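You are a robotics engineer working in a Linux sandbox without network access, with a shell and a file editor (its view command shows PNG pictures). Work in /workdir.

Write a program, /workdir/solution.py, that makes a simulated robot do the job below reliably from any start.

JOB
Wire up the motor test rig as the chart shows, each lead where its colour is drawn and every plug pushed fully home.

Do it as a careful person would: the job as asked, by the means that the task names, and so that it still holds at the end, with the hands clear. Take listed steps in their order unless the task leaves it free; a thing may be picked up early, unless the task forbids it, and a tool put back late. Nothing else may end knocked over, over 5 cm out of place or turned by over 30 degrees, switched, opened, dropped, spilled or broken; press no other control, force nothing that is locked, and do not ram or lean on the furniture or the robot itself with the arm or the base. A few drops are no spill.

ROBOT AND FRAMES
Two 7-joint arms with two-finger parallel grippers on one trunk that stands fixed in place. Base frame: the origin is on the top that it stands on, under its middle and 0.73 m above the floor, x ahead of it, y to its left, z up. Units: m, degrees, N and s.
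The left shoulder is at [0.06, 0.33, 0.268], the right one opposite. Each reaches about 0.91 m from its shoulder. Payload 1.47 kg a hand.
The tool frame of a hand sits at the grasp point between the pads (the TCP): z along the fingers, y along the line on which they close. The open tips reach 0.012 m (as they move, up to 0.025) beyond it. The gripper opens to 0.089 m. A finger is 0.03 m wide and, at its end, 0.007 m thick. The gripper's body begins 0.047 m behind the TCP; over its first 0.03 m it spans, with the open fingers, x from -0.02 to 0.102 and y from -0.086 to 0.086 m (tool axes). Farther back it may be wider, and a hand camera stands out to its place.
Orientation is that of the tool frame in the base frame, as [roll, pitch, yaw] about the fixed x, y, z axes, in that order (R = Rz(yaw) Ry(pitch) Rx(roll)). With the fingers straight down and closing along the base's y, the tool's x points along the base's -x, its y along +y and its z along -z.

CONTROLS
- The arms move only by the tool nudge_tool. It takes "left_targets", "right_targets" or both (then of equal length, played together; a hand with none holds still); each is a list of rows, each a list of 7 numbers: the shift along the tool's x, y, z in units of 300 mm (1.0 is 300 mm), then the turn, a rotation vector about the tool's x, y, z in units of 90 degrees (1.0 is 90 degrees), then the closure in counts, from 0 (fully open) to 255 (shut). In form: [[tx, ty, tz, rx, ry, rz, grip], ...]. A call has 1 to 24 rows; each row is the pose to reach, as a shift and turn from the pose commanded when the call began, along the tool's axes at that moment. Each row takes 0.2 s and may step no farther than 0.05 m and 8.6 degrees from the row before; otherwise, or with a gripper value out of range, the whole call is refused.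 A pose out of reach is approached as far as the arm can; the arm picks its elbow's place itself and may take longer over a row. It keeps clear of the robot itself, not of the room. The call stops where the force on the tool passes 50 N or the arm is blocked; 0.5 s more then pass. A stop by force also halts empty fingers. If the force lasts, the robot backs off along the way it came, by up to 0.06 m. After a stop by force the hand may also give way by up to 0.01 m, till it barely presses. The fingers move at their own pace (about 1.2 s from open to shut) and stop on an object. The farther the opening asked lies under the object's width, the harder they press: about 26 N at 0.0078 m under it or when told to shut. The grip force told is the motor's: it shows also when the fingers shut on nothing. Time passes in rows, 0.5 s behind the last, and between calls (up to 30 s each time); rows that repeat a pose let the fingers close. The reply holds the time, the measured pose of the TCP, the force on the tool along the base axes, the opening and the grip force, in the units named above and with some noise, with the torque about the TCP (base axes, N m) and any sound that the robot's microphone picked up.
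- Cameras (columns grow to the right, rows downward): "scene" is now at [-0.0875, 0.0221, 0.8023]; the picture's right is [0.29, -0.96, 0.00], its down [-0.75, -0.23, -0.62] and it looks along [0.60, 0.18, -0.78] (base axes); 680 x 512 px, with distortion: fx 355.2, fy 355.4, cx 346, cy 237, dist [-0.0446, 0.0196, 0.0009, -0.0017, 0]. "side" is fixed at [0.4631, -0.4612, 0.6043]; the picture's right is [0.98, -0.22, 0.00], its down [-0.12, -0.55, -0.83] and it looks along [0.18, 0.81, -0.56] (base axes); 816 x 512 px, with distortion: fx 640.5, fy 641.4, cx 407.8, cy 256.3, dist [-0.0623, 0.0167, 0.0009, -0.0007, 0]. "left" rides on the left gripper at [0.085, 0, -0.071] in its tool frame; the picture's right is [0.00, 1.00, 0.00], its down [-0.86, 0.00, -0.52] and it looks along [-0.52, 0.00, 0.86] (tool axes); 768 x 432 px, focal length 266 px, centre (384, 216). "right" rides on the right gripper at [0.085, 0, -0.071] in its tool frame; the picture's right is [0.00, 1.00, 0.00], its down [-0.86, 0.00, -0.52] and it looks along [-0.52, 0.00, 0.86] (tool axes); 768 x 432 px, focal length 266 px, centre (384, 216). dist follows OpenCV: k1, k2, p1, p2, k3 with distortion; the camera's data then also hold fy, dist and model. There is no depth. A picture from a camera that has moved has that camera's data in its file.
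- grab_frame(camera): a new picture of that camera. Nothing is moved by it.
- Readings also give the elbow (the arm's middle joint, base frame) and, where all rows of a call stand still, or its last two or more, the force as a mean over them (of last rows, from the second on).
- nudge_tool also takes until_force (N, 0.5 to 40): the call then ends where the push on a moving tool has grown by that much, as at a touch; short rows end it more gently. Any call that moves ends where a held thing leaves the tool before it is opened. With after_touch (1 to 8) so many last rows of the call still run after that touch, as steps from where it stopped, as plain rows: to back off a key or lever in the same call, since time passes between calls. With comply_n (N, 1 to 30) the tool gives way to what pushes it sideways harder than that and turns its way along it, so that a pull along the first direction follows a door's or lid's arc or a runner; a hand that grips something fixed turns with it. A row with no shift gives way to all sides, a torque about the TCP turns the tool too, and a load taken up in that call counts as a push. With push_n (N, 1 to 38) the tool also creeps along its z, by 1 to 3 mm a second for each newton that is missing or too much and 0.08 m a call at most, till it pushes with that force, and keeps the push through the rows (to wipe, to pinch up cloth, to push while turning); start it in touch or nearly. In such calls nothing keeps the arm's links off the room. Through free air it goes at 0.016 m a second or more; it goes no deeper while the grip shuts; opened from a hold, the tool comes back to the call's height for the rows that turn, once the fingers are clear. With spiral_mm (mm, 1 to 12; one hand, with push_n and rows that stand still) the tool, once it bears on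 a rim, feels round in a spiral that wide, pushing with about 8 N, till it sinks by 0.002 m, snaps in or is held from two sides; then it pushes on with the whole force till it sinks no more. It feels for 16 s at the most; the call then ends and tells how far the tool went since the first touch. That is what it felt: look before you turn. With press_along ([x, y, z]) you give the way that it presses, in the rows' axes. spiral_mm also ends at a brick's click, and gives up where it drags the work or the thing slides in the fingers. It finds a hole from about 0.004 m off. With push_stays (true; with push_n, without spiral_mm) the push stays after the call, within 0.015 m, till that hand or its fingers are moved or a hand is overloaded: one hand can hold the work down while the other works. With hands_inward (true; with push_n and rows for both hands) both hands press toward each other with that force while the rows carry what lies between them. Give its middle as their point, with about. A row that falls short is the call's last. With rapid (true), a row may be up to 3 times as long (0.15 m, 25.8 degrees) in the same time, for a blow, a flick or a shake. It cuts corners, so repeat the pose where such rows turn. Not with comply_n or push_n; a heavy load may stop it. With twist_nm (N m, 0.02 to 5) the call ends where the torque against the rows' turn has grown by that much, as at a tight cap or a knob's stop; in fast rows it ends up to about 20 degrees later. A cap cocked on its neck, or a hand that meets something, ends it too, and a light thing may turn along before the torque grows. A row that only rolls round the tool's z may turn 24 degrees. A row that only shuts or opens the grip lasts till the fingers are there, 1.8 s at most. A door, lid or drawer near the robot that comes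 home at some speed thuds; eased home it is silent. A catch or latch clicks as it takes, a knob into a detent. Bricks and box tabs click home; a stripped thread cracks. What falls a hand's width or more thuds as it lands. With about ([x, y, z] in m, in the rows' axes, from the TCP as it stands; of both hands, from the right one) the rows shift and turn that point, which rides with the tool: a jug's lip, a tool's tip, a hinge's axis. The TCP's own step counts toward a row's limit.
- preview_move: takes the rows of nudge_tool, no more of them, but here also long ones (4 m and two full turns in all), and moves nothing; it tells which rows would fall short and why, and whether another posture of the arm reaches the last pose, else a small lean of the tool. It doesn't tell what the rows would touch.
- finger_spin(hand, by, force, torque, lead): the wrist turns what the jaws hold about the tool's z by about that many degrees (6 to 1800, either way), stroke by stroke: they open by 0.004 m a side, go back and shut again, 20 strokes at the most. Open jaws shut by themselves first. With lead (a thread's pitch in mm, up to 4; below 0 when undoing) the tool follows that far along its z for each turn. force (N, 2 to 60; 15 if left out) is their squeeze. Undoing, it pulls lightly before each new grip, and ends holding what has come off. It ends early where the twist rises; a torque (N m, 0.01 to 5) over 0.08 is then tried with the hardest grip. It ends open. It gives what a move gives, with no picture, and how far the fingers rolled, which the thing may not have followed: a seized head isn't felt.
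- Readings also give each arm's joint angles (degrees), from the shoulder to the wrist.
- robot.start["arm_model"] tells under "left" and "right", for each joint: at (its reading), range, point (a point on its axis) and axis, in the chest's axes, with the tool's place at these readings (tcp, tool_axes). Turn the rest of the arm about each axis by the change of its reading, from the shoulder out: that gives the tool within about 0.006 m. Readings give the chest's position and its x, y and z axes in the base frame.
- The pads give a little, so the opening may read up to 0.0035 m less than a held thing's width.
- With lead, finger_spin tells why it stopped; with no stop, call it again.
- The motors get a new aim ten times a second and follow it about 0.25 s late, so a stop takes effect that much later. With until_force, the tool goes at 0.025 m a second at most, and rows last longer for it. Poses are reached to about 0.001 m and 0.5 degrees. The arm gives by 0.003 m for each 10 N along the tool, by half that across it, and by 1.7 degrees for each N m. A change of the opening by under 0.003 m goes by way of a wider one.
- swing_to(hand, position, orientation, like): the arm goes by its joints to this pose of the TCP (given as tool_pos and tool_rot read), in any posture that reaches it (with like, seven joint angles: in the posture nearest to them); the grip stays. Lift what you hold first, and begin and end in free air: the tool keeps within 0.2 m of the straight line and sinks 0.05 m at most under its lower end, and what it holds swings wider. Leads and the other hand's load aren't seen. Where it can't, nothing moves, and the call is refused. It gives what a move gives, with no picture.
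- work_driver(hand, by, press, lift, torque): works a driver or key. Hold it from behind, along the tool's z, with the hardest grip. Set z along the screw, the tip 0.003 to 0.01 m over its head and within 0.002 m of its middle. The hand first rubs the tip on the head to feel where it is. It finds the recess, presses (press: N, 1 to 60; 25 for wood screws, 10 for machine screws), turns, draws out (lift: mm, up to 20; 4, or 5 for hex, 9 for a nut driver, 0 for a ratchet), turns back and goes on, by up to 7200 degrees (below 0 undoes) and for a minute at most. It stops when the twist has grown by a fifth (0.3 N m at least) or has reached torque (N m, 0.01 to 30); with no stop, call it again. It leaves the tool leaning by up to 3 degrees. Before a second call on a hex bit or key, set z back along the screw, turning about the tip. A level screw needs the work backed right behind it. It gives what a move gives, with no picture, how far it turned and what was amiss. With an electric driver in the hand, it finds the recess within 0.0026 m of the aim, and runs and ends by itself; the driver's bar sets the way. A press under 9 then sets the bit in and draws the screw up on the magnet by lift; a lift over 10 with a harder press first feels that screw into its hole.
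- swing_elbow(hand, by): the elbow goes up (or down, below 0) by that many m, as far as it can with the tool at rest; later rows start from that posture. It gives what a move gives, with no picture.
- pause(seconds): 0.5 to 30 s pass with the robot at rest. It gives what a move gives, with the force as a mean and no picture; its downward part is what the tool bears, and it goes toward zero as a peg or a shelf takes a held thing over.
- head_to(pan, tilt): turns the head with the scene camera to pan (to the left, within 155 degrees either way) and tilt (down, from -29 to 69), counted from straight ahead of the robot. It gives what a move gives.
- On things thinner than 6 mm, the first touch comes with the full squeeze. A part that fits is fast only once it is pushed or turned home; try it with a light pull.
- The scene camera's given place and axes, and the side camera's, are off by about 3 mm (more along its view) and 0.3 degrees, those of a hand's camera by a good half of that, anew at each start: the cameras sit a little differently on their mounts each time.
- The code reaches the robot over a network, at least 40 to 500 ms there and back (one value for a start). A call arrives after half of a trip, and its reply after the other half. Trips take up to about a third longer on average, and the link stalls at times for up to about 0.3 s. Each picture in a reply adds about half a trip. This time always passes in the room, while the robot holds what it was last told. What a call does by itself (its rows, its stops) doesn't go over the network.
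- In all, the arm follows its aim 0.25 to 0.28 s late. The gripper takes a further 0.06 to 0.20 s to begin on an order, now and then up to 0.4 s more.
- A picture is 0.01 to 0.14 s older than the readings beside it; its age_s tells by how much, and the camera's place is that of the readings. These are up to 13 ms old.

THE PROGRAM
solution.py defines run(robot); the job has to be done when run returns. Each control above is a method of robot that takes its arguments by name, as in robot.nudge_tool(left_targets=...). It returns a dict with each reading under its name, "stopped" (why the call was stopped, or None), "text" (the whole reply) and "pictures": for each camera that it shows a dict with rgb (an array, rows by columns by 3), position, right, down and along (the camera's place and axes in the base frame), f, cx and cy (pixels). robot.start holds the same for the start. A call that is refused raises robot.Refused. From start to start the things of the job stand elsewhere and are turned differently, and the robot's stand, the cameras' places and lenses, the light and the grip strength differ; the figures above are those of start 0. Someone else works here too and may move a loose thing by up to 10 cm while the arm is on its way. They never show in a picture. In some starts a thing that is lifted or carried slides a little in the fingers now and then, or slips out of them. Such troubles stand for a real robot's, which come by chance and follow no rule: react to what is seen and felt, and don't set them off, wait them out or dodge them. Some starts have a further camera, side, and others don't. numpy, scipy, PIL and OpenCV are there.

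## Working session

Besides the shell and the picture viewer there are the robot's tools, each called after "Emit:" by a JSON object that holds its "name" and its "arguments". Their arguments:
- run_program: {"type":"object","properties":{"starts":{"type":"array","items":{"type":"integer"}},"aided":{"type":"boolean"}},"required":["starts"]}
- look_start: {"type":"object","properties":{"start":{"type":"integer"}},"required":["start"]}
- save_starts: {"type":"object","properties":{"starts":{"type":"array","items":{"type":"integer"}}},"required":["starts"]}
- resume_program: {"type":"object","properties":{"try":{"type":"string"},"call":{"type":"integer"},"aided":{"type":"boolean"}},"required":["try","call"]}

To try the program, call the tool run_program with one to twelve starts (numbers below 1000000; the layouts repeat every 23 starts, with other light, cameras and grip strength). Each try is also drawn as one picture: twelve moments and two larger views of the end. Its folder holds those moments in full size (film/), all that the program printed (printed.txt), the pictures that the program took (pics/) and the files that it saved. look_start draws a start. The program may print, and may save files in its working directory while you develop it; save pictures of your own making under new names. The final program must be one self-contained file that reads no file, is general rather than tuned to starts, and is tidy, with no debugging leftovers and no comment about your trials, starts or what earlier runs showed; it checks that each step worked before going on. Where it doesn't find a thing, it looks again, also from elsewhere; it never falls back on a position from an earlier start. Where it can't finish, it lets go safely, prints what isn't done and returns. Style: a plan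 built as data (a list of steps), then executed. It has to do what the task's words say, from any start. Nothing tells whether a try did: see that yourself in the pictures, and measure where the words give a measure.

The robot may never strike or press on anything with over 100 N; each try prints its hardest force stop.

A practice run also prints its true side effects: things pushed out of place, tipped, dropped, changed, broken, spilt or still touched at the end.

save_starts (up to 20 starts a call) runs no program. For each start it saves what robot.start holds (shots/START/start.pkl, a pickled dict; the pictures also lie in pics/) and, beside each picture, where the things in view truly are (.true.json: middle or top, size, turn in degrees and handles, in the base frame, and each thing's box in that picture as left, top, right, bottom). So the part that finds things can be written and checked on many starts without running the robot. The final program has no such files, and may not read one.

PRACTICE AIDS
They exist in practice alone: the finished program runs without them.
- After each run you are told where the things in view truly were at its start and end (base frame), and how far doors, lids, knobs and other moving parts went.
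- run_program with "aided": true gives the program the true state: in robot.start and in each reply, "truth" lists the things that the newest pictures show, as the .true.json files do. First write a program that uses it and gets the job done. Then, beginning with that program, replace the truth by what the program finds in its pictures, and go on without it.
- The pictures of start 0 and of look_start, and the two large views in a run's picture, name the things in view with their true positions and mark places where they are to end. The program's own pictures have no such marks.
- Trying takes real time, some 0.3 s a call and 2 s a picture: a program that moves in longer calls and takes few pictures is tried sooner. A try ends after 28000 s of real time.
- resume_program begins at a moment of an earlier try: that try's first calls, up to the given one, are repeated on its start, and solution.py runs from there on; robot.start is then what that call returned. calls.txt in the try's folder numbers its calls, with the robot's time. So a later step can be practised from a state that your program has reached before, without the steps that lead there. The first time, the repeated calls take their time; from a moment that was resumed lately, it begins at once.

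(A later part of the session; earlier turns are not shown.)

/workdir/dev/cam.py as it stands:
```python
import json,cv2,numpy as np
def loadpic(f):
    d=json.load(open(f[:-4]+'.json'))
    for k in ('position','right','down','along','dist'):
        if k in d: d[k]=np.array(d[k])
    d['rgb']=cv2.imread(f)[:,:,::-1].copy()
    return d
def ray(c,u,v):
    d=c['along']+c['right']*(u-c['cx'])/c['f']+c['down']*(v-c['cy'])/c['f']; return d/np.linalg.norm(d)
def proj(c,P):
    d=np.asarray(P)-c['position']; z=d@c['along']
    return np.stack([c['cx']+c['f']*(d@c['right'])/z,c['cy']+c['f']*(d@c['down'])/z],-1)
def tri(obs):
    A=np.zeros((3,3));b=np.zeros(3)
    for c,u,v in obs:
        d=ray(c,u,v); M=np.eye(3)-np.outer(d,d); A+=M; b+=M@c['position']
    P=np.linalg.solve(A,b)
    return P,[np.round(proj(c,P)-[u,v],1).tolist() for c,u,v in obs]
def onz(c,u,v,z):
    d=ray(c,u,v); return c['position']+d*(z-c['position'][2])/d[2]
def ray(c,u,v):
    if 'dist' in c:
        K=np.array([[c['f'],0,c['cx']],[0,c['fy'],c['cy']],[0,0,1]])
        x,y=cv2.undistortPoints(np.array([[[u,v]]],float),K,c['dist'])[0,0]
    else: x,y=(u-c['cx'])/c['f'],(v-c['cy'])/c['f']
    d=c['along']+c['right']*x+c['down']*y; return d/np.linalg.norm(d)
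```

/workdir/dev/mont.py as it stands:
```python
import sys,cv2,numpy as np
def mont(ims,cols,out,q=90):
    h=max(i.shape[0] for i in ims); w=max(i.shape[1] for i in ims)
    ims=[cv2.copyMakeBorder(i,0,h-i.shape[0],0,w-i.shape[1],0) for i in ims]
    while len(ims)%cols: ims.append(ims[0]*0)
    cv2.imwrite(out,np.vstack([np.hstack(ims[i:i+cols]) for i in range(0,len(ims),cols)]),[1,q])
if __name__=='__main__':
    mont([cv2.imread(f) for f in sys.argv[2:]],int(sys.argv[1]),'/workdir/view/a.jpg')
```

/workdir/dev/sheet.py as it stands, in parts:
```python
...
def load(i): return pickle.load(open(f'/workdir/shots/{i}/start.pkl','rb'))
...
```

View /workdir/view/a.jpg

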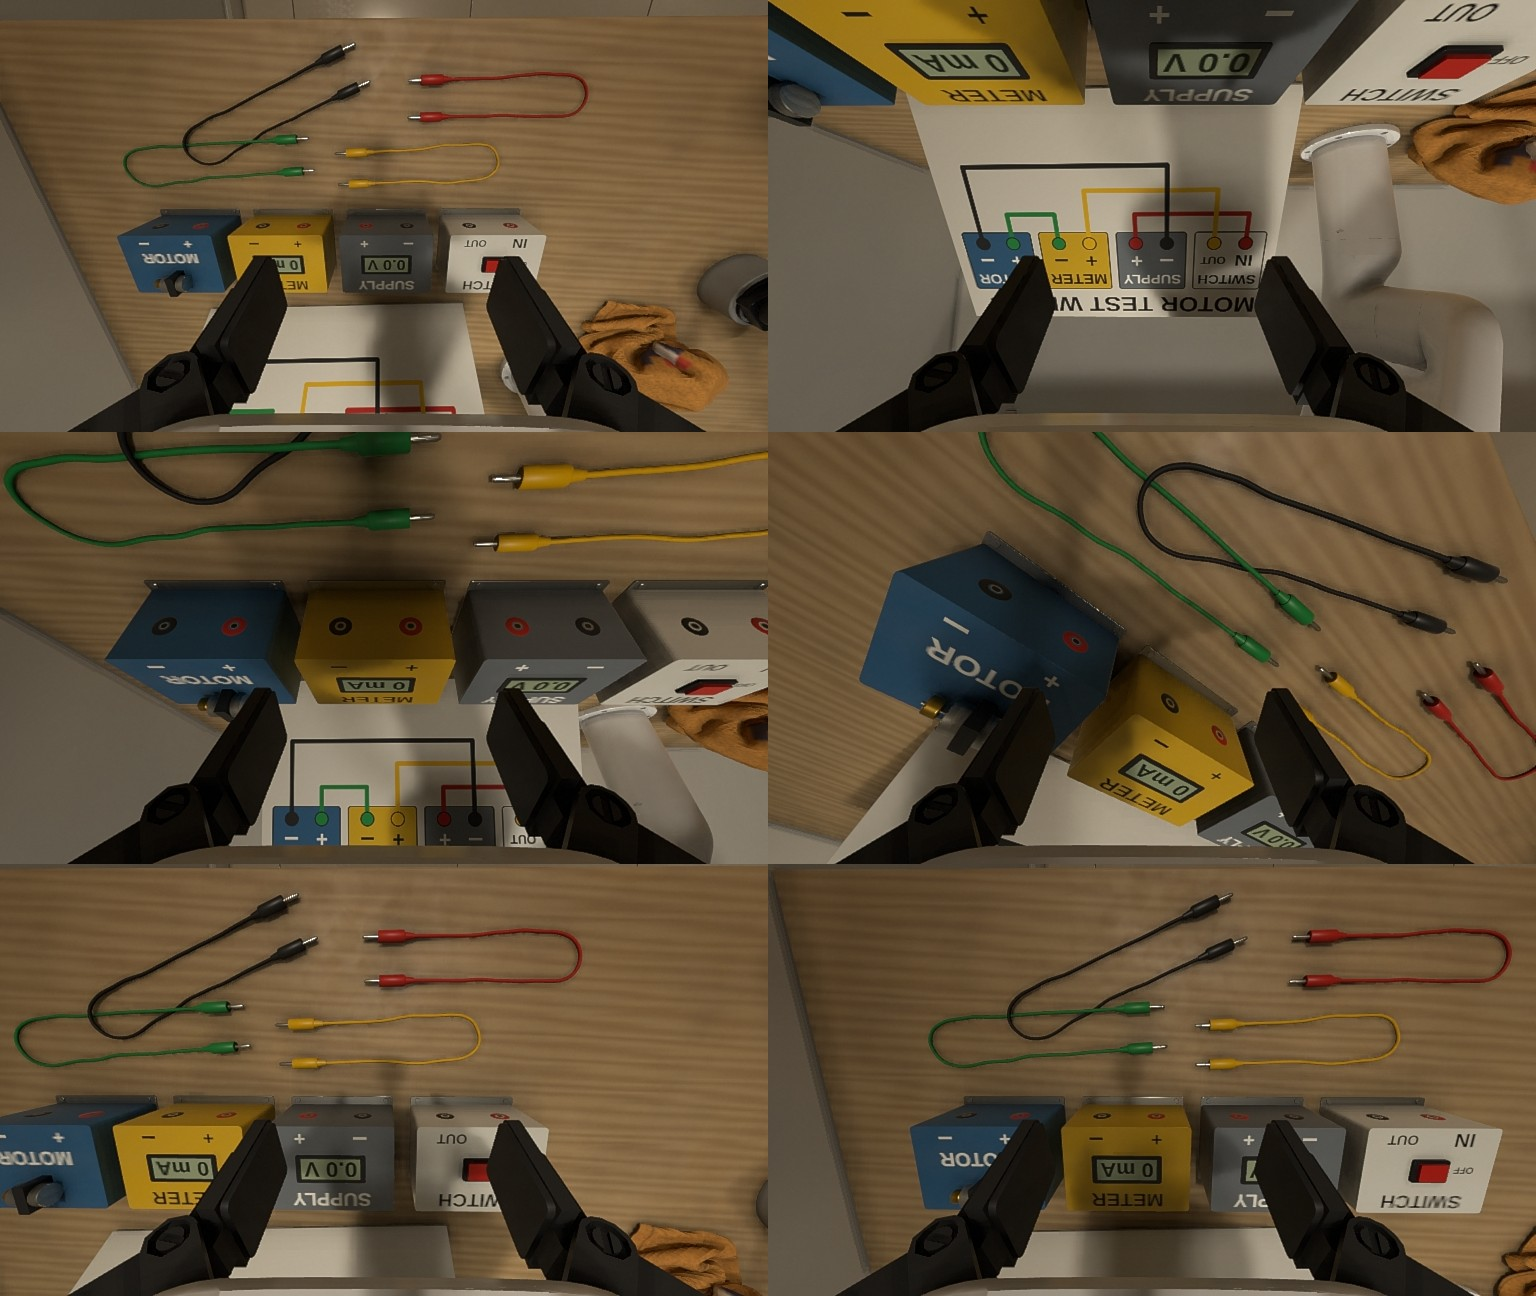

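```bash
cd /workdir; cat > dev/col.py <<'E'
import sys,pickle,json; sys.path.insert(0,'dev')
from cam import *
np.set_printoptions(precision=2,suppress=True,linewidth=200)
for i in range(0,23):
  for cam in ('left',):
    c=pickle.load(open(f'shots/{i}/start.pkl','rb'))['pictures'][cam]
    th=json.load(open(f'shots/{i}/pics/000_{cam}.true.json'))['things']
    im=cv2.GaussianBlur(c['rgb'].astype(np.float32),(0,0),0.8)+3
    L=np.log(im)
    def at(P):
        u,v=proj(c,P)-.5
        return L[int(round(v)),int(round(u))] if 0<u<766 and 0<v<430 else None
    w=[at(np.array(t['centre'])+[.02*a,-.02*a,-.005]) for t in th if 'plug' in t['name'] for a in (-1,1)]
    w=[x for x in w if x is not None]
    if not w: continue
    w=np.median(w,0)
    s=f'{i:2d} wood {np.exp(w).round()} rg {w[0]-w[1]:.2f} gb {w[1]-w[2]:.2f} |'
    seen=set()
    for t in th:
        if 'plug' in t['name'] and t['name'] not in seen:
            x=at(t['centre'])
            if x is None: continue
            seen.add(t['name']); x=x-w
            s+=f" {t['name'][0]}({x[0]-x[1]:+.2f},{x[1]-x[2]:+.2f},{x.mean():+.2f})"
    print(s)
E
python3 dev/col.py; python3 dev/mont.py 3 $(for i in 0 3 8 14 17 22; do ls runs/009_start$i/pics/*left.png | sed -n 7p; done)
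```

```text
 0 wood [151. 121.  87.] rg 0.22 gb 0.32 | r(+0.77,-0.16,-0.49) y(+0.09,+0.86,-0.26) g(-0.90,+0.30,-0.55) b(-0.15,-0.24,-0.64)
 1 wood [146. 116.  74.] rg 0.23 gb 0.45 | r(-0.12,-0.10,-1.24) y(+0.09,+0.98,-0.34) g(-0.84,+0.20,-0.63) b(-0.11,-0.23,-1.15)
 2 wood [158. 130.  88.] rg 0.20 gb 0.39 | r(+0.60,-0.29,-0.17) y(+0.07,+0.50,+0.11) g(-0.65,+0.07,-0.16) b(-0.06,-0.17,-1.41)
 3 wood [135. 106.  76.] rg 0.24 gb 0.34 | r(+0.83,-0.20,-0.40) y(+0.05,+0.77,-0.04) g(-0.87,+0.24,-0.60) b(-0.10,-0.23,-1.00)
 4 wood [113.  92.  61.] rg 0.20 gb 0.41 | r(+0.98,-0.23,-0.85) y(+0.11,+0.94,-0.35) g(-0.98,+0.29,-0.92) b(-0.05,-0.21,-1.51)
 5 wood [169. 140.  98.] rg 0.19 gb 0.36 | r(+0.55,-0.25,-0.17) y(+0.03,+0.44,+0.16) g(-0.64,+0.09,-0.31) b(-0.06,-0.14,-1.60)
 6 wood [109.  84.  56.] rg 0.26 gb 0.41 | r(+1.04,-0.06,-1.01) y(+0.09,+0.78,-0.15) g(-0.81,+0.26,-0.60) b(-0.06,-0.18,-1.02)
 7 wood [114.  98.  56.] rg 0.15 gb 0.56 | r(-0.05,-0.32,-1.62) y(+0.09,+0.44,+0.09) g(-0.77,+0.05,-0.48) b(-0.09,-0.41,-1.04)
 8 wood [19. 17. 14.] rg 0.11 gb 0.26 | r(+0.45,-0.02,+1.43) y(+0.13,-0.03,-0.55) g(+0.04,-0.06,+0.15) b(+0.01,-0.04,-0.14)
 9 wood [125.  99.  67.] rg 0.23 gb 0.38 | r(+1.07,-0.05,-1.15) y(+0.14,+1.39,-0.88) g(-0.96,+0.35,-1.00) b(-0.05,-0.13,-1.63)
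10 wood [173. 143. 100.] rg 0.19 gb 0.36 | r(+0.71,-0.15,-0.82) y(+0.12,+1.22,-0.66) g(-0.76,+0.19,-0.50) b(-0.13,-0.24,-0.66)
11 wood [143. 113.  77.] rg 0.23 gb 0.38 | r(+1.03,-0.19,-0.93) y(+0.10,+1.00,-0.40) g(-1.10,+0.34,-0.87) b(-0.11,-0.24,-1.25)
12 wood [134. 110.  78.] rg 0.20 gb 0.35 | r(+0.51,-0.20,-0.15) y(+0.03,+0.43,+0.17) g(-0.70,+0.14,-0.21) b(-0.13,-0.09,-1.41)
13 wood [109.  96.  66.] rg 0.13 gb 0.37 | r(+0.42,-0.14,-1.21) y(+0.14,+1.01,-0.46) g(-0.72,+0.19,-0.57) b(-0.02,-0.15,-1.32)
14 wood [171. 135. 100.] rg 0.23 gb 0.31 | r(+0.97,-0.10,-0.69) y(+0.08,+1.15,-0.27) g(-0.67,+0.14,-0.25) b(-0.15,-0.22,-0.79)
15 wood [184. 151. 115.] rg 0.20 gb 0.27 | r(+0.94,-0.11,-0.79) y(+0.08,+0.87,-0.15) g(-0.07,-0.07,-1.79) b(-0.05,-0.07,-1.66)
16 wood [139. 113.  81.] rg 0.20 gb 0.33 | r(+0.69,-0.20,-0.41) y(+0.06,+0.65,+0.06) g(-0.69,+0.15,-0.25) b(-0.11,-0.21,-0.34)
17 wood [92. 73. 50.] rg 0.24 gb 0.37 | r(+0.59,-0.11,-0.15) y(+0.11,+0.65,-0.02) g(-0.61,+0.15,-0.30) b(-0.07,-0.21,-0.67)
18 wood [113.  86.  60.] rg 0.27 gb 0.36 | r(+0.55,-0.18,-0.25) y(+0.07,+0.51,+0.12) g(-0.68,+0.19,-0.28) b(-0.10,-0.20,-0.42)
19 wood [122. 105.  82.] rg 0.15 gb 0.25 | r(+0.68,-0.24,-0.25) y(+0.07,+0.52,+0.10) g(-0.79,+0.21,-0.40) b(-0.11,-0.19,-1.24)
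20 wood [158. 131.  94.] rg 0.19 gb 0.33 | r(+1.00,-0.14,-0.82) y(+0.08,+1.05,-0.38) g(-0.81,+0.21,-0.51) b(-0.07,-0.15,-1.88)
21 wood [139. 113.  83.] rg 0.21 gb 0.30 | r(+0.45,-0.23,-0.10) y(+0.03,+0.49,+0.06) g(-0.54,+0.10,-0.13) b(-0.07,-0.11,-1.70)
22 wood [97. 74. 49.] rg 0.26 gb 0.42 | r(+0.90,-0.15,-0.65) y(+0.05,+0.72,-0.05) g(-0.68,+0.13,-0.29) b(-0.14,-0.19,-1.02)
```

View /workdir/view/a.jpg

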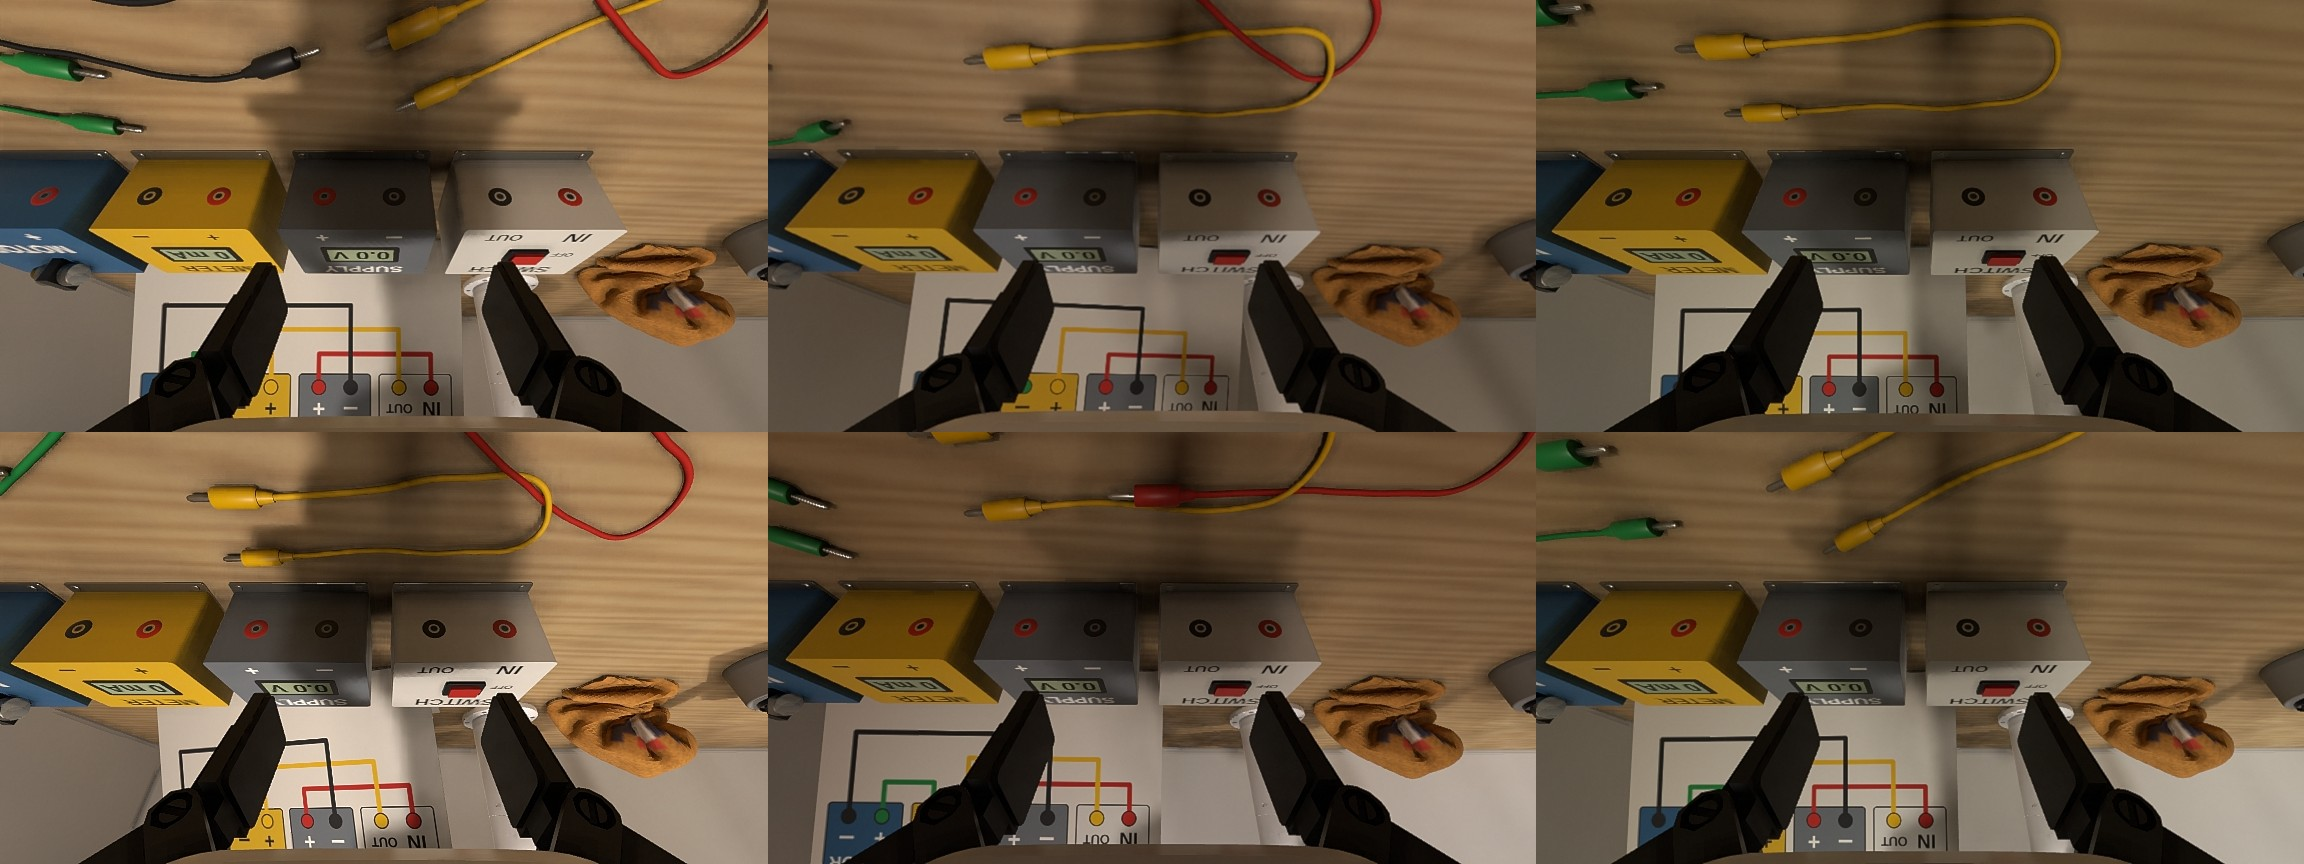

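```bash
cd /workdir; mkdir -p src; cat > src/a_head.py <<'E'
"""Wire up the motor test rig as its chart shows.

The left hand does the work with its own camera: it finds the boxes and their
sockets, reads the chart, and then takes each plug from the table and pushes it
into its socket until it snaps home.  Lengths are in metres, angles in degrees.
"""
from collections import Counter, namedtuple

import cv2
import numpy as np
from scipy import ndimage, optimize
from scipy.spatial.transform import Rotation

COLOURS = ("red", "yellow", "green", "black")
UP = np.array([0.0, 0.0, 1.0])

# A plug, measured from the front of its barrel.
PIN, BARREL, CONE, RADIUS = 0.016, 0.026, 0.010, 0.0055
# A box with its two sockets; the sockets' true places are measured.
BOX_WIDTH, BOX_DEPTH, BOX_TOP = 0.120, 0.080, 0.072
SOCKET_HEIGHT, SOCKET_GAP, RING = 0.042, 0.054, 0.0085


class Trouble(Exception):
    """A step did not work out."""


def unit(vector):
    return vector / np.linalg.norm(vector, axis=-1, keepdims=True)


def direction(heading, rise=0.0):
    """Unit vector with that heading about the vertical, rising by that angle."""
    a, b = np.radians([heading, rise])
    return np.array([np.cos(a) * np.cos(b), np.sin(a) * np.cos(b), np.sin(b)])


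def heading_of(vector):
    return float(np.degrees(np.arctan2(vector[1], vector[0])))


def wrapped(angle):
    return (angle + 180.0) % 360.0 - 180.0


def ramp(value, low, high):
    return np.clip((value - low) / (high - low), 0.0, 1.0)


E
cat > src/c_view.py <<'E'
# ---------------------------------------------------------------- pictures

class View:
    """One picture of the hand's camera; mount corrects the camera's given pose."""

    def __init__(self, picture, opening, mount=np.zeros(6)):
        self.f = picture["f"]
        self.centre = np.array([picture["cx"], picture["cy"]]) - 0.5
        self.given_origin = np.array(picture["position"], float)
        self.given_axes = Rotation.from_matrix([picture[k] for k in ("right", "down", "along")]).as_matrix()
        self.correct(mount)
        self.rgb = cv2.GaussianBlur(picture["rgb"].astype(np.float32), (0, 0), 0.6)
        self.log = np.log(self.rgb + 3.0)
        self.opening = opening

    def correct(self, mount):
        self.origin = self.given_origin + mount[:3] @ self.given_axes
        self.axes = Rotation.from_rotvec(mount[3:]).as_matrix() @ self.given_axes

    def project(self, points):
        local = (points - self.origin) @ self.axes.T
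        return self.centre + self.f * local[..., :2] / np.maximum(local[..., 2:], 1e-3)

    def on_level(self, pixels, height):
        """Where the sight lines of these pixels meet a level plane."""
        flat = (np.asarray(pixels, float) - self.centre) / self.f
        rays = flat @ self.axes[:2] + self.axes[2]
        return self.origin + rays * (height - self.origin[2]) / np.minimum(rays[..., 2:], -1e-3)

    def sample(self, image, points, outside=0.0):
        """Values of an image of this view at points in space."""
        pixels = self.project(points)
        where = [pixels[..., 1], pixels[..., 0]]
        layers = np.atleast_3d(image).transpose(2, 0, 1)
        values = [ndimage.map_coordinates(layer, where, order=1, cval=outside) for layer in layers]
        return values[0] if image.ndim == 2 else np.stack(values, -1)

    def tints(self):
        """Red over green and green over blue, as logarithms."""
        return self.log[..., 0] - self.log[..., 1], self.log[..., 1] - self.log[..., 2]

    def wood(self):
        """The tints of the table top in this light."""
        rg, gb = self.tints()
        woody = (rg > 0.05) & (rg < 0.45) & (gb > 0.2) & (gb < 0.7) & (self.rgb[..., 0] > 45)
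        if woody.sum() < 2000:
            return 0.22, 0.37
        return float(np.median(rg[woody])), float(np.median(gb[woody]))


def largest_patch(mask):
    """Pixels (column, row) of the largest solid patch of a mask, or None."""
    solid = cv2.morphologyEx(mask.astype(np.uint8), cv2.MORPH_OPEN, np.ones((7, 7), np.uint8))
    count, labels, stats, _ = cv2.connectedComponentsWithStats(solid)
    if count < 2 or stats[1:, cv2.CC_STAT_AREA].max() < 800:
        return None
    return np.argwhere(labels == 1 + stats[1:, cv2.CC_STAT_AREA].argmax())[:, ::-1]


def blue_and_yellow(view):
    """Masks of the motor's blue and the meter's yellow."""
    (rg, gb), (wood_rg, wood_gb) = view.tints(), view.wood()
    return (rg < wood_rg - 0.5) & (gb < wood_gb - 0.45), (abs(rg - wood_rg - 0.05) < 0.2) & (gb > wood_gb + 0.4)


E
cat > src/d_rig.py <<'E'
# ---------------------------------------------------------------- the rig and its chart

class Rig:
    """The row of boxes, known by its eight sockets from left to right."""

    def __init__(self, sockets):
        self.sockets = np.array(sockets)
        self.middle = self.sockets.mean(0) * [1, 1, 0]
        along = np.linalg.svd((self.sockets - self.sockets.mean(0))[:, :2])[2][0]
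        self.along = np.append(along * np.sign(along @ (self.sockets[-1] - self.sockets[0])[:2]), 0.0)
        self.out = np.cross(self.along, UP)
        self.axes = np.array([self.along, self.out, UP])
        self.facing = heading_of(-self.out)

    def point(self, along, out, height):
        """A point given along the row, out from the boxes' fronts and above the table."""
        return self.middle + np.array([along, out, height]) @ self.axes

    def local(self, points):
        return (points - self.middle) @ self.axes.T


def ring_peaks(view, middle, along):
    """Sockets on the upright plane through middle, as points at the sockets' height, left to right."""
    step = 0.001
    across, heights = np.meshgrid(np.arange(-0.5, 0.5, step), np.arange(-0.02, 0.1, step))
    points = middle * [1, 1, 0] + across[..., None] * along + heights[..., None] * UP
    face = view.sample(view.log, points).astype(np.float32)
    radius = np.hypot(*np.mgrid[-13:14, -13:14]) * step

    def band(inner, outer):
        kernel = ((radius >= inner) & (radius <= outer)).astype(np.float32)
        mean = cv2.filter2D(face, -1, kernel / kernel.sum())
        return mean, (cv2.filter2D(face * face, -1, kernel / kernel.sum()) - mean * mean).sum(-1).clip(0)

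    (ring, ring_spread), (around, around_spread) = band(0.005, 0.0072), band(0.0105, 0.013)
    score = np.linalg.norm(ring - around, axis=-1) / np.sqrt(ring_spread + around_spread + 0.01)
    score[(ring[..., 1] > around[..., 1]) | (face[..., 0] == 0)] = 0
    peaks = (score == ndimage.maximum_filter(score, 25)) & (score > 1.2)
    found = view.on_level(view.project(points[peaks]), SOCKET_HEIGHT)
    return found[np.argsort(found @ along)]


def find_rig(view):
    """The rig as one wide view shows it, or None."""
    patches = [largest_patch(mask) for mask in blue_and_yellow(view)]
    if any(patch is None for patch in patches):
        return None
    motor, meter = [view.on_level(patch, BOX_TOP) for patch in patches]
    along = unit(motor.mean(0) - meter.mean(0))
    corners = cv2.boxPoints(cv2.minAreaRect(np.vstack([motor, meter])[:, :2].astype(np.float32)))
    edges = unit(np.c_[corners - np.roll(corners, 1, 0), np.zeros(4)])
    along = edges[np.argmax(edges @ along)]
    out = np.cross(along, UP)
    back = meter.mean(0) + out * (np.percentile(meter @ out, 1) - meter.mean(0) @ out)
    found = ring_peaks(view, back + BOX_DEPTH * out, along)
    pairs = [(a, b) for i, a in enumerate(found) for b in found[i + 1:]
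             if abs((b - a) @ along - SOCKET_GAP) < 0.006 and abs((b - a) @ out) < 0.006]
    for a, _ in pairs:
        row = [pair for pair in pairs if abs((pair[0] - a) @ out) < 0.012]
        if len(row) == 4 and np.diff([first @ along for first, _ in row]).min() > BOX_WIDTH - 0.01:
            return Rig([socket for pair in row for socket in pair])
    return None


def ring_pixel(view, guess, along):
    """Pixel of the middle of the socket's ring near guess, or None where it isn't seen whole."""
    angles = np.linspace(0, 2 * np.pi, 32, endpoint=False)
    spokes = np.cos(angles)[:, None] * along + np.sin(angles)[:, None] * UP
    radii = RING + np.linspace(-0.003, 0.003, 25)
    steps = np.arange(-0.008, 0.0081, 0.001)
    shifts = (steps[:, None, None] * along + steps[None, :, None] * UP).reshape(-1, 3)
    inner, outer = [view.sample(view.log, guess + shifts[:, None] + spokes * r) for r in (RING - 0.002, RING + 0.002)]
    change = inner - outer
    centre = guess + shifts[np.argmax(np.linalg.norm(change.mean(1), axis=1) - change.std(1).sum(1) / 3)]
    for _ in range(3):
        profiles = view.sample(view.rgb, centre + spokes[:, None] * radii[:, None], np.nan)
        if np.isnan(profiles).any():
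            return None
        inner, outer = profiles[:, :4].mean(1), profiles[:, -4:].mean(1)
        axis = (inner - outer).mean(0)
        contrast = (inner - outer) @ axis
        if np.linalg.norm(axis) < 6 or contrast.min() < 0.15 * np.median(contrast):
            return None
        share = ((profiles - outer[:, None]) @ axis / contrast[:, None]).clip(0, 1)
        edge = radii[0] + (radii[-1] - radii[0]) * share.mean(1)
        terms = np.c_[np.cos(angles), np.sin(angles), np.cos(2 * angles), np.sin(2 * angles), np.ones(32)]
        fit = np.linalg.lstsq(terms, edge, rcond=None)[0]
        centre = centre + fit[0] * along + fit[1] * UP
    if np.std(edge - terms @ fit) > 0.0004 or abs(fit[4] - RING) > 0.0012:
        return None
    return view.project(centre)


def measure_sockets(rig, views):
    """Fit the sockets and the camera's mount to several views; gives the rig and the mount."""
    mount = np.zeros(6)
    for _ in range(2):
        seen = [(view, k, ring_pixel(view, socket, rig.along)) for view in views
                for k, socket in enumerate(rig.sockets) if np.linalg.norm(socket - view.origin) < 0.3]
        seen = [item for item in seen if item[2] is not None]
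        counts = Counter(k for _, k, _ in seen)
        if min(counts[k] for k in range(8)) < 2:
            raise Trouble("not every socket is seen from two places")

        def errors(x):
            for view in views:
                view.correct(x[:6])
            sockets = x[6:].reshape(8, 3)
            pixels = np.ravel([view.project(sockets[k]) - pixel for view, k, pixel in seen])
            return np.r_[pixels / 0.4, x[:3] / 0.002, x[3:6] / 0.004, (sockets[:, 2] - SOCKET_HEIGHT) / 0.004]

        fit = optimize.least_squares(errors, np.r_[mount, rig.sockets.ravel()], loss="soft_l1", x_scale=0.001)
        mount, rig = fit.x[:6], Rig(fit.x[6:].reshape(8, 3))
        misfit = np.median(abs(errors(fit.x)))
    if misfit > 3 or abs(rig.local(rig.sockets)[:, 1]).max() > 0.01:
        raise Trouble("the views of the sockets don't agree")
    return rig, mount


def wires_across(line):
    """Places and colours of the thin strokes on white paper along a line of log pixels."""
    paper = ndimage.grey_closing(line, size=(13, 1))
    ink = (paper - line).max(1)
    white = (np.ptp(paper - [0.1, 0.0, -0.15], axis=1) < 0.35) & (paper.mean(1) > np.log(35))
    labels, count = ndimage.label((ink > 0.35) & white)
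    strokes = []
    for place, in ndimage.maximum_position(ink, labels, np.arange(1, count + 1)):
        r, g, b = paper[place] - line[place]
        if b - g > 0.3 and b - r > 0.3:
            strokes.append((place, "yellow"))
        elif g - r > 0.35:
            strokes.append((place, "red"))
        elif r - g > 0.3:
            strokes.append((place, "green"))
        elif min(r, g, b) > 0.5:
            strokes.append((place, "black"))
    return strokes


def read_chart(view, rig):
    """The colour drawn to each of the eight sockets, left to right, or None.

    Lines across the chart just under its panels cut the eight wires.  The wires
    of the motor and the meter must run into panels of those boxes' colours.
    """
    rows, columns = view.log.shape[:2]
    panels = [ndimage.uniform_filter(mask.astype(np.float32), 3) for mask in blue_and_yellow(view)]
    steps = np.arange(columns, dtype=np.float32)[::int(np.sign(view.axes[0] @ rig.along))]
    rise = -np.sign(view.axes[1] @ UP)
    votes = Counter()
    for slope in np.arange(-0.24, 0.241, 0.02):
        heights = (np.arange(0, rows, 2)[:, None] + slope * (steps - columns / 2)).astype(np.float32)
        lines = cv2.remap(view.log, np.tile(steps, (len(heights), 1)), heights, cv2.INTER_LINEAR)
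        for height, line in zip(heights, lines):
            strokes = wires_across(line)
            for first in range(len(strokes) - 7):
                places, colours = zip(*strokes[first:first + 8])
                gaps = np.diff(places)
                if sorted(colours) != sorted(COLOURS * 2) or gaps.max() > 2.6 * gaps.min():
                    continue
                middles = [(places[6] + places[7]) // 2, (places[4] + places[5]) // 2]
                above = np.arange(0, gaps.mean())
                if all(ndimage.map_coordinates(panel, [height[m] + rise * above, steps[m] + 0 * above]).max() > 0.5
                       for panel, m in zip(panels, middles)):
                    votes[colours] += 1
    if not votes:
        return None
    colours, count = votes.most_common(1)[0]
    return colours if count >= 4 and count > 0.75 * votes.total() else None


E
cat > dev/t_rig.py <<'E'
import sys,glob,time; sys.path.insert(0,'dev')
from cam import loadpic
exec(''.join(open(f'src/{n}.py').read() for n in ('a_head','c_view','d_rig')))
np.set_printoptions(precision=1,suppress=True,linewidth=200)
M=np.array([[1,1,0],[1,-1,0],[0,0,2**.5]])/2**.5
for d in sorted(glob.glob('runs/009_*'))+['runs/004_start0']:
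    fs=sorted(glob.glob(d+'/pics/*left.png'))[1:]
    V=[View(loadpic(f),0.089) for f in fs]
    t=time.time()
    rigs=[find_rig(V[k]) for k in (0,1)]
    print(d,[r is not None for r in rigs])
    rig=rigs[0] or rigs[1]
    if rig is None: continue
    print(' rough',(rig.sockets@M.T*1000).T[:2].ravel())
    try:
        rig,mount=measure_sockets(rig,V[2:8])
    except Trouble as e: print(e); continue
    print(' ',(rig.sockets@M.T*1000).T.ravel(),'facing %.2f'%rig.facing,'mount',mount[:3]*1000,np.degrees(mount[3:]).round(2).tolist())
    t1=time.time()
    print(read_chart(V[1],rig),t1-t,time.time()-t1)
E
python3 dev/t_rig.py
```

```text
runs/009_start0 [True, False]
 rough [338.7 392.9 474.4 527.7 609.9 663.8 745.8 798.4 116.1 115.8 115.5 115.1 115.1 114.9 114.3 114.5]
  [338.6 392.6 474.5 528.5 610.5 664.5 746.6 800.8 115.5 115.6 115.3 115.4 115.2 115.1 115.1 114.5  41.6  41.7  41.6  41.7  41.3  41.4  41.5  41. ] facing 135.10 mount [-0.4 -0.9 -1.3] [0.01, -0.02, -0.11]
None 0.7356429100036621 2.176111936569214
runs/009_start14 [True, False]
 rough [389.2 442.6 524.1 578.4 660.6 713.7 796.8 849.2 115.8 115.7 115.6 115.5 115.8 115.8 115.2 115.6]
  [388.6 442.6 524.7 578.7 660.8 714.8 796.7 850.9 115.1 115.1 115.  115.3 115.1 115.2 114.9 114.6  41.9  41.9  41.8  42.2  41.8  42.   41.9  41.5] facing 135.04 mount [ 0.5 -0.7 -1. ] [0.16, 0.08, 0.0]
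None 0.5602350234985352 2.268152952194214
runs/009_start17 [True, False]
 rough [389.7 443.3 525.3 579.  661.7 714.7 797.  850.5 116.3 116.2 116.  115.9 116.1 116.4 115.8 115.7]
  [389.7 443.7 525.5 579.7 661.9 715.8 797.8 851.8 115.6 115.5 114.7 115.  115.  115.1 115.4 115.2  42.2  42.5  41.8  42.2  42.1  42.3  42.8  42.6] facing 135.02 mount [-0.1  0.2 -1.2] [0.14, 0.04, 0.05]
None 0.7439427375793457 2.9291341304779053
runs/009_start22 [True, False]
 rough [388.  442.5 524.9 578.9 661.  714.9 797.1 849.9 115.6 115.9 115.7 115.5 115.7 115.6 115.4 115.2]
  [388.3 442.3 524.5 578.5 660.6 714.6 796.6 850.5 115.2 115.1 115.1 115.1 114.9 114.9 115.1 114.9  42.2  42.1  42.2  42.3  41.9  42.   42.3  42.2] facing 135.03 mount [0.6 0.1 0.5] [0.07, 0.04, 0.01]
None 0.6616487503051758 2.3566272258758545
runs/009_start3 [True, False]
 rough [390.5 444.5 524.4 578.6 660.8 713.5 796.2 849.4 114.3 114.3 113.9 113.9 114.  114.4 114.  114. ]
  [388.3 442.3 524.4 578.4 660.4 714.3 796.3 850.3 115.5 115.3 115.1 115.3 115.3 115.3 115.5 115.3  42.6  42.4  42.3  42.5  42.3  42.4  42.7  42.3] facing 135.00 mount [ 0.6 -0.1 -2.1] [-0.07, 0.04, 0.08]
None 0.8468549251556396 2.4224958419799805
runs/009_start8 [True, False]
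 rough [386.4 440.6 523.2 577.5 659.2 712.8 795.6 849.  117.4 117.5 117.4 117.6 118.3 118.  117.9 117.6]
  [389.6 443.6 525.7 579.7 661.7 715.7 797.7 851.7 114.9 115.1 115.  115.2 115.1 115.1 115.2 115.   41.9  42.1  42.1  42.3  42.   42.1  42.4  42.1] facing 134.99 mount [-0.6  2.3  1.5] [0.06, 0.31, 0.04]
None 0.6200106143951416 2.135084390640259
runs/004_start0 [True, True]
 rough [338.  392.8 474.3 528.2 609.4 663.6 745.4 798.7 115.7 115.8 115.3 114.8 115.  115.  114.6 114.7]
not every socket is seen from two places
```

```bash
cd /workdir; sed -i 's/rise = -np.sign(view.axes\[1\] @ UP)/rise = np.sign(view.axes[1] @ UP)/' src/d_rig.py
python3 - <<'E'
import sys,glob,time; sys.path.insert(0,'dev')
from cam import loadpic
exec(''.join(open(f'src/{n}.py').read() for n in ('a_head','c_view','d_rig')).replace("    if not votes:","    print(votes)\n    if not votes:"))
for d in sorted(glob.glob('runs/009_*')):
    fs=sorted(glob.glob(d+'/pics/*left.png'))[1:]
    V=[View(loadpic(f),0.089) for f in fs[:2]]
    read_chart(V[1],find_rig(V[0]))
E
python3 dev/mont.py 3 $(for i in 0 3 8 14 17 22; do ls runs/009_start$i/pics/*left.png | sed -n 3p; done)
```

```text
Counter({('red', 'yellow', 'black', 'red', 'yellow', 'green', 'green', 'black'): 17})
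Counter({('red', 'yellow', 'black', 'red', 'yellow', 'green', 'green', 'black'): 26, ('black', 'red', 'yellow', 'black', 'red', 'yellow', 'green', 'green'): 2, ('red', 'yellow', 'black', 'black', 'red', 'yellow', 'green', 'green'): 1})
Counter({('red', 'yellow', 'black', 'red', 'yellow', 'green', 'green', 'black'): 36})
Counter({('red', 'yellow', 'black', 'red', 'yellow', 'green', 'green', 'black'): 22})
Counter({('red', 'yellow', 'black', 'red', 'yellow', 'green', 'green', 'black'): 29})
Counter({('red', 'yellow', 'black', 'red', 'yellow', 'green', 'green', 'black'): 27})
```

View /workdir/view/a.jpg

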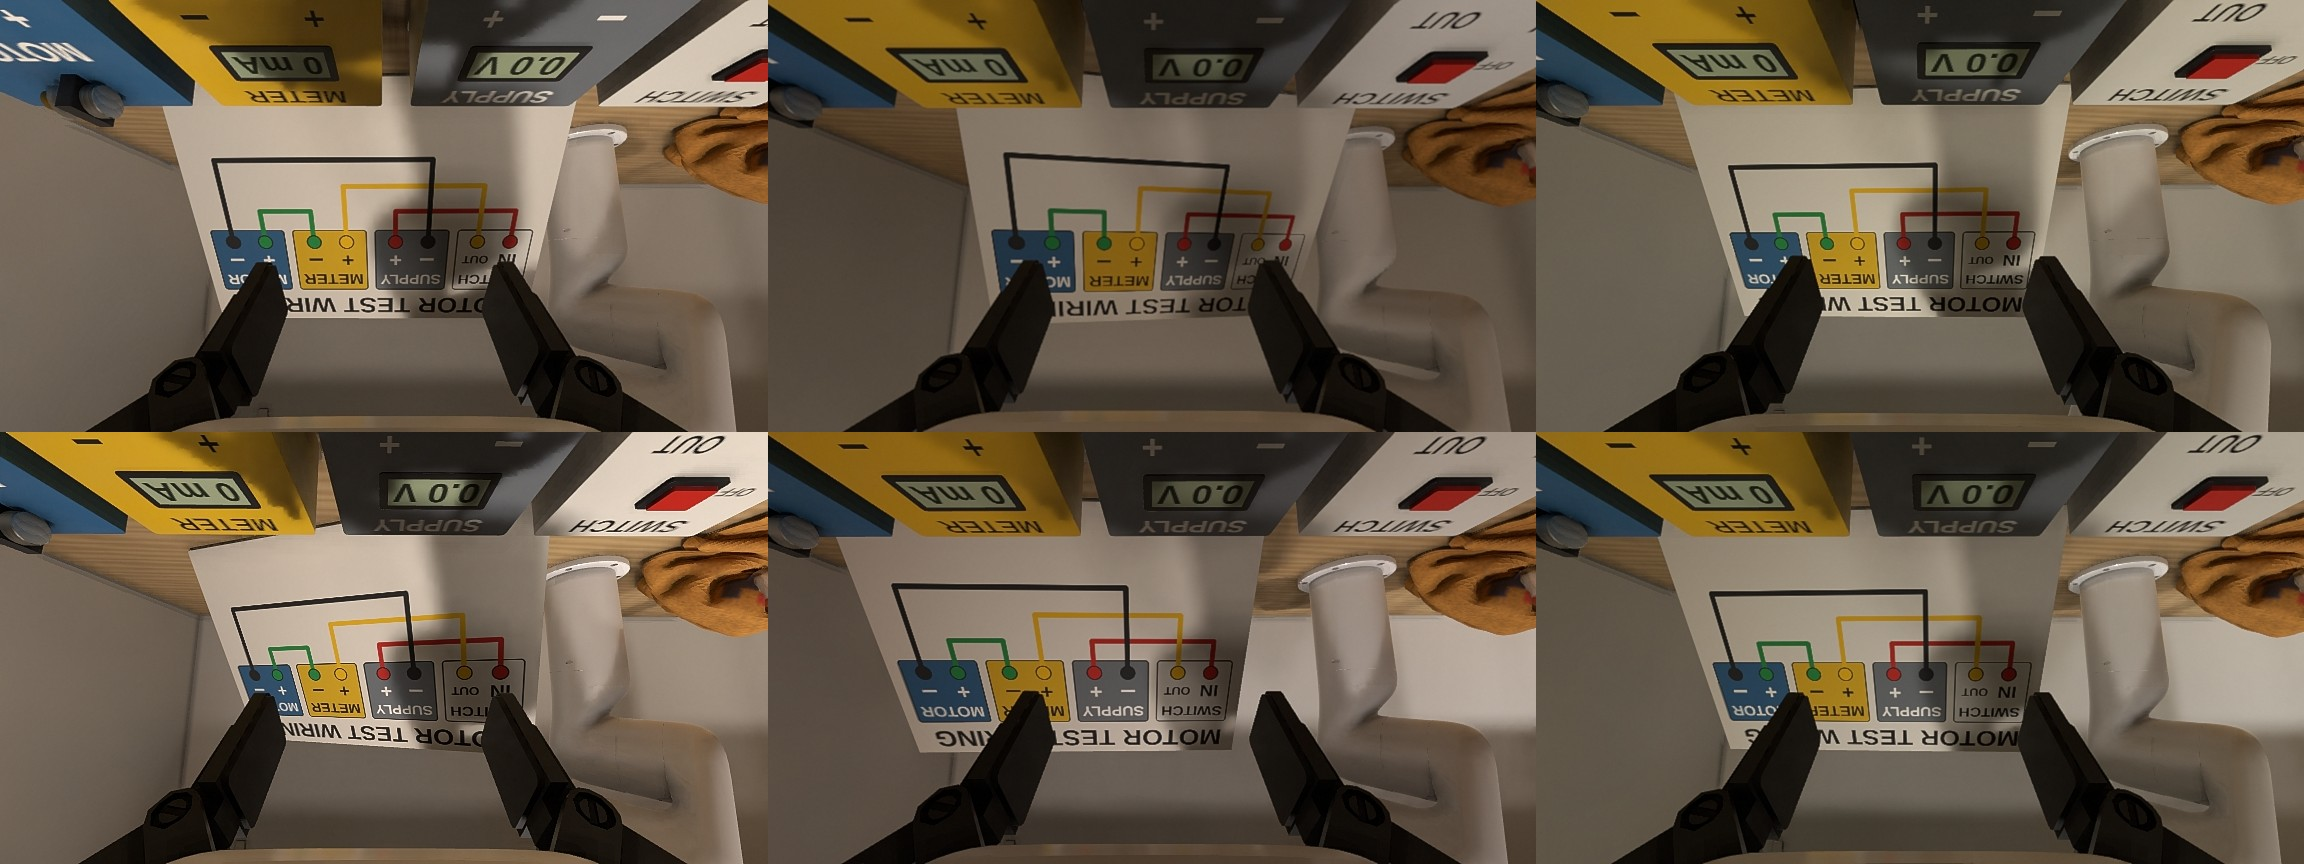

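```bash
cd /workdir; python3 - <<'E'
s=open('src/c_view.py').read()
s=s.replace('''        return float(np.median(rg[woody])), float(np.median(gb[woody]))
''','''        return float(np.median(rg[woody])), float(np.median(gb[woody]))

    def cover(self, solids):
        """Mask of the pixels that convex solids, given by their corners, take up."""
        mask = np.zeros(self.log.shape[:2], np.uint8)
        for corners in solids:
            pixels = self.project(corners).clip(-5000, 5000)
            cv2.fillConvexPoly(mask, cv2.convexHull(pixels.round().astype(np.int32)), 1)
        return mask > 0

    @cached_property
    def hand(self):
        """Mask of the hand's own fingers and body."""
        to_base = CAMERA_AXES.T @ self.given_axes
        mask = self.cover((corners(low - 0.001, high + 0.001) - CAMERA_PLACE) @ to_base + self.given_origin
                          for low, high in finger_blocks(self.opening))
        mask[-28:] = True
        return mask

    @cached_property
    def colours(self):
        """For each lead's colour, how surely each pixel has it."""
        (rg, gb), (wood_rg, wood_gb) = self.tints(), self.wood()
        rg, gb = rg - wood_rg, gb - wood_gb
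        light = self.log.mean(-1)
        darker = cv2.morphologyEx(light, cv2.MORPH_CLOSE, np.ones((41, 41), np.uint8)) - light
        grey = ramp(-cv2.GaussianBlur(rg + gb, (0, 0), 0.7), 0.08, 0.24) * ramp(rg, -0.45, -0.3)
        maps = {"red": ramp(rg, 0.2, 0.5) * ramp(-gb, -0.3, -0.1),
                "yellow": ramp(gb, 0.15, 0.42) * ramp(-abs(rg - 0.05), -0.35, -0.2),
                "green": ramp(-rg, 0.25, 0.55) * ramp(gb, -0.35, -0.15),
                "black": grey * ramp(darker, 0.05, 0.3)}
        return {colour: chance * ~self.hand for colour, chance in maps.items()}
''')
open('src/c_view.py','w').write(s)
s=open('src/a_head.py').read()
s=s.replace("from collections import Counter, namedtuple\n","from collections import Counter, namedtuple\nfrom functools import cached_property\nfrom itertools import product\n")
s=s.replace('''SOCKET_HEIGHT, SOCKET_GAP, RING = 0.042, 0.054, 0.0085
''','''SOCKET_HEIGHT, SOCKET_GAP, RING = 0.042, 0.054, 0.0085
# The hand, in its tool frame: how far the nearly shut fingers reach, and its camera.
FINGERTIP, FINGER_HALF_WIDTH = 0.0253, 0.016
CAMERA_PLACE = np.array([0.085, 0.0, -0.071])
CAMERA_AXES = np.array([[0.0, 1.0, 0.0], [-0.856, 0.0, -0.517], [-0.517, 0.0, 0.856]])
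''')
s+='''def corners(low, high):
    return np.array(list(product(*zip(low, high))))


def finger_blocks(opening):
    """The fingers as blocks (low corner, high corner) in the tool frame."""
    back = 0.055 - np.sqrt(0.055 ** 2 - (opening / 2 - 0.009) ** 2)
    blocks = []
    for thick, top, bottom in ((0.007, 0.010, FINGERTIP), (0.013, -0.016, 0.010), (0.024, -0.030, -0.016),
                               (0.040, -0.037, -0.030), (0.055, -0.047, -0.037)):
        for inner, outer in ((opening / 2, opening / 2 + thick), (-opening / 2 - thick, -opening / 2)):
            blocks.append((np.array([-FINGER_HALF_WIDTH, inner, top - back]),
                           np.array([FINGER_HALF_WIDTH, outer, bottom - back])))
    return blocks


'''
open('src/a_head.py','w').write(s)
s=open('src/d_rig.py').read()
s=s.replace("corners = cv2.boxPoints","outline = cv2.boxPoints").replace("np.c_[corners - np.roll(corners, 1, 0)","np.c_[outline - np.roll(outline, 1, 0)")
open('src/d_rig.py','w').write(s)
E
cat > dev/t_maps.py <<'E'
import sys,glob,time; sys.path.insert(0,'dev')
from cam import loadpic
from mont import mont
exec(''.join(open(f'src/{n}.py').read() for n in ('a_head','c_view','d_rig')))
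def viz(v):
    c=v.colours; o=np.zeros(v.rgb.shape,np.float32)
    for k,col in dict(red=(0,0,255),yellow=(0,255,255),green=(0,255,0),black=(255,255,255)).items(): o+=c[k][...,None]*np.array(col)
    im=(255*(v.rgb[:,:,::-1]/255)**.7).astype(np.uint8).copy()
    cv2.drawContours(im,cv2.findContours(v.hand.astype(np.uint8),0,1)[0],-1,(255,0,255),1)
    return [im,o.clip(0,255).astype(np.uint8)]
if __name__=='__main__':
    ims=[]
    for f,w in (('runs/005_start0/pics/017_left.png',.026),('runs/005_start0/pics/019_left.png',.026),(sorted(glob.glob('runs/009_start17/pics/*left.png'))[-1],.089),(sorted(glob.glob('runs/009_start22/pics/*left.png'))[4],.089)):
        ims+=viz(View(loadpic(f),w))
    mont(ims,2,'view/a.jpg')
E
python3 dev/t_maps.py
```

```text
(no output)
```

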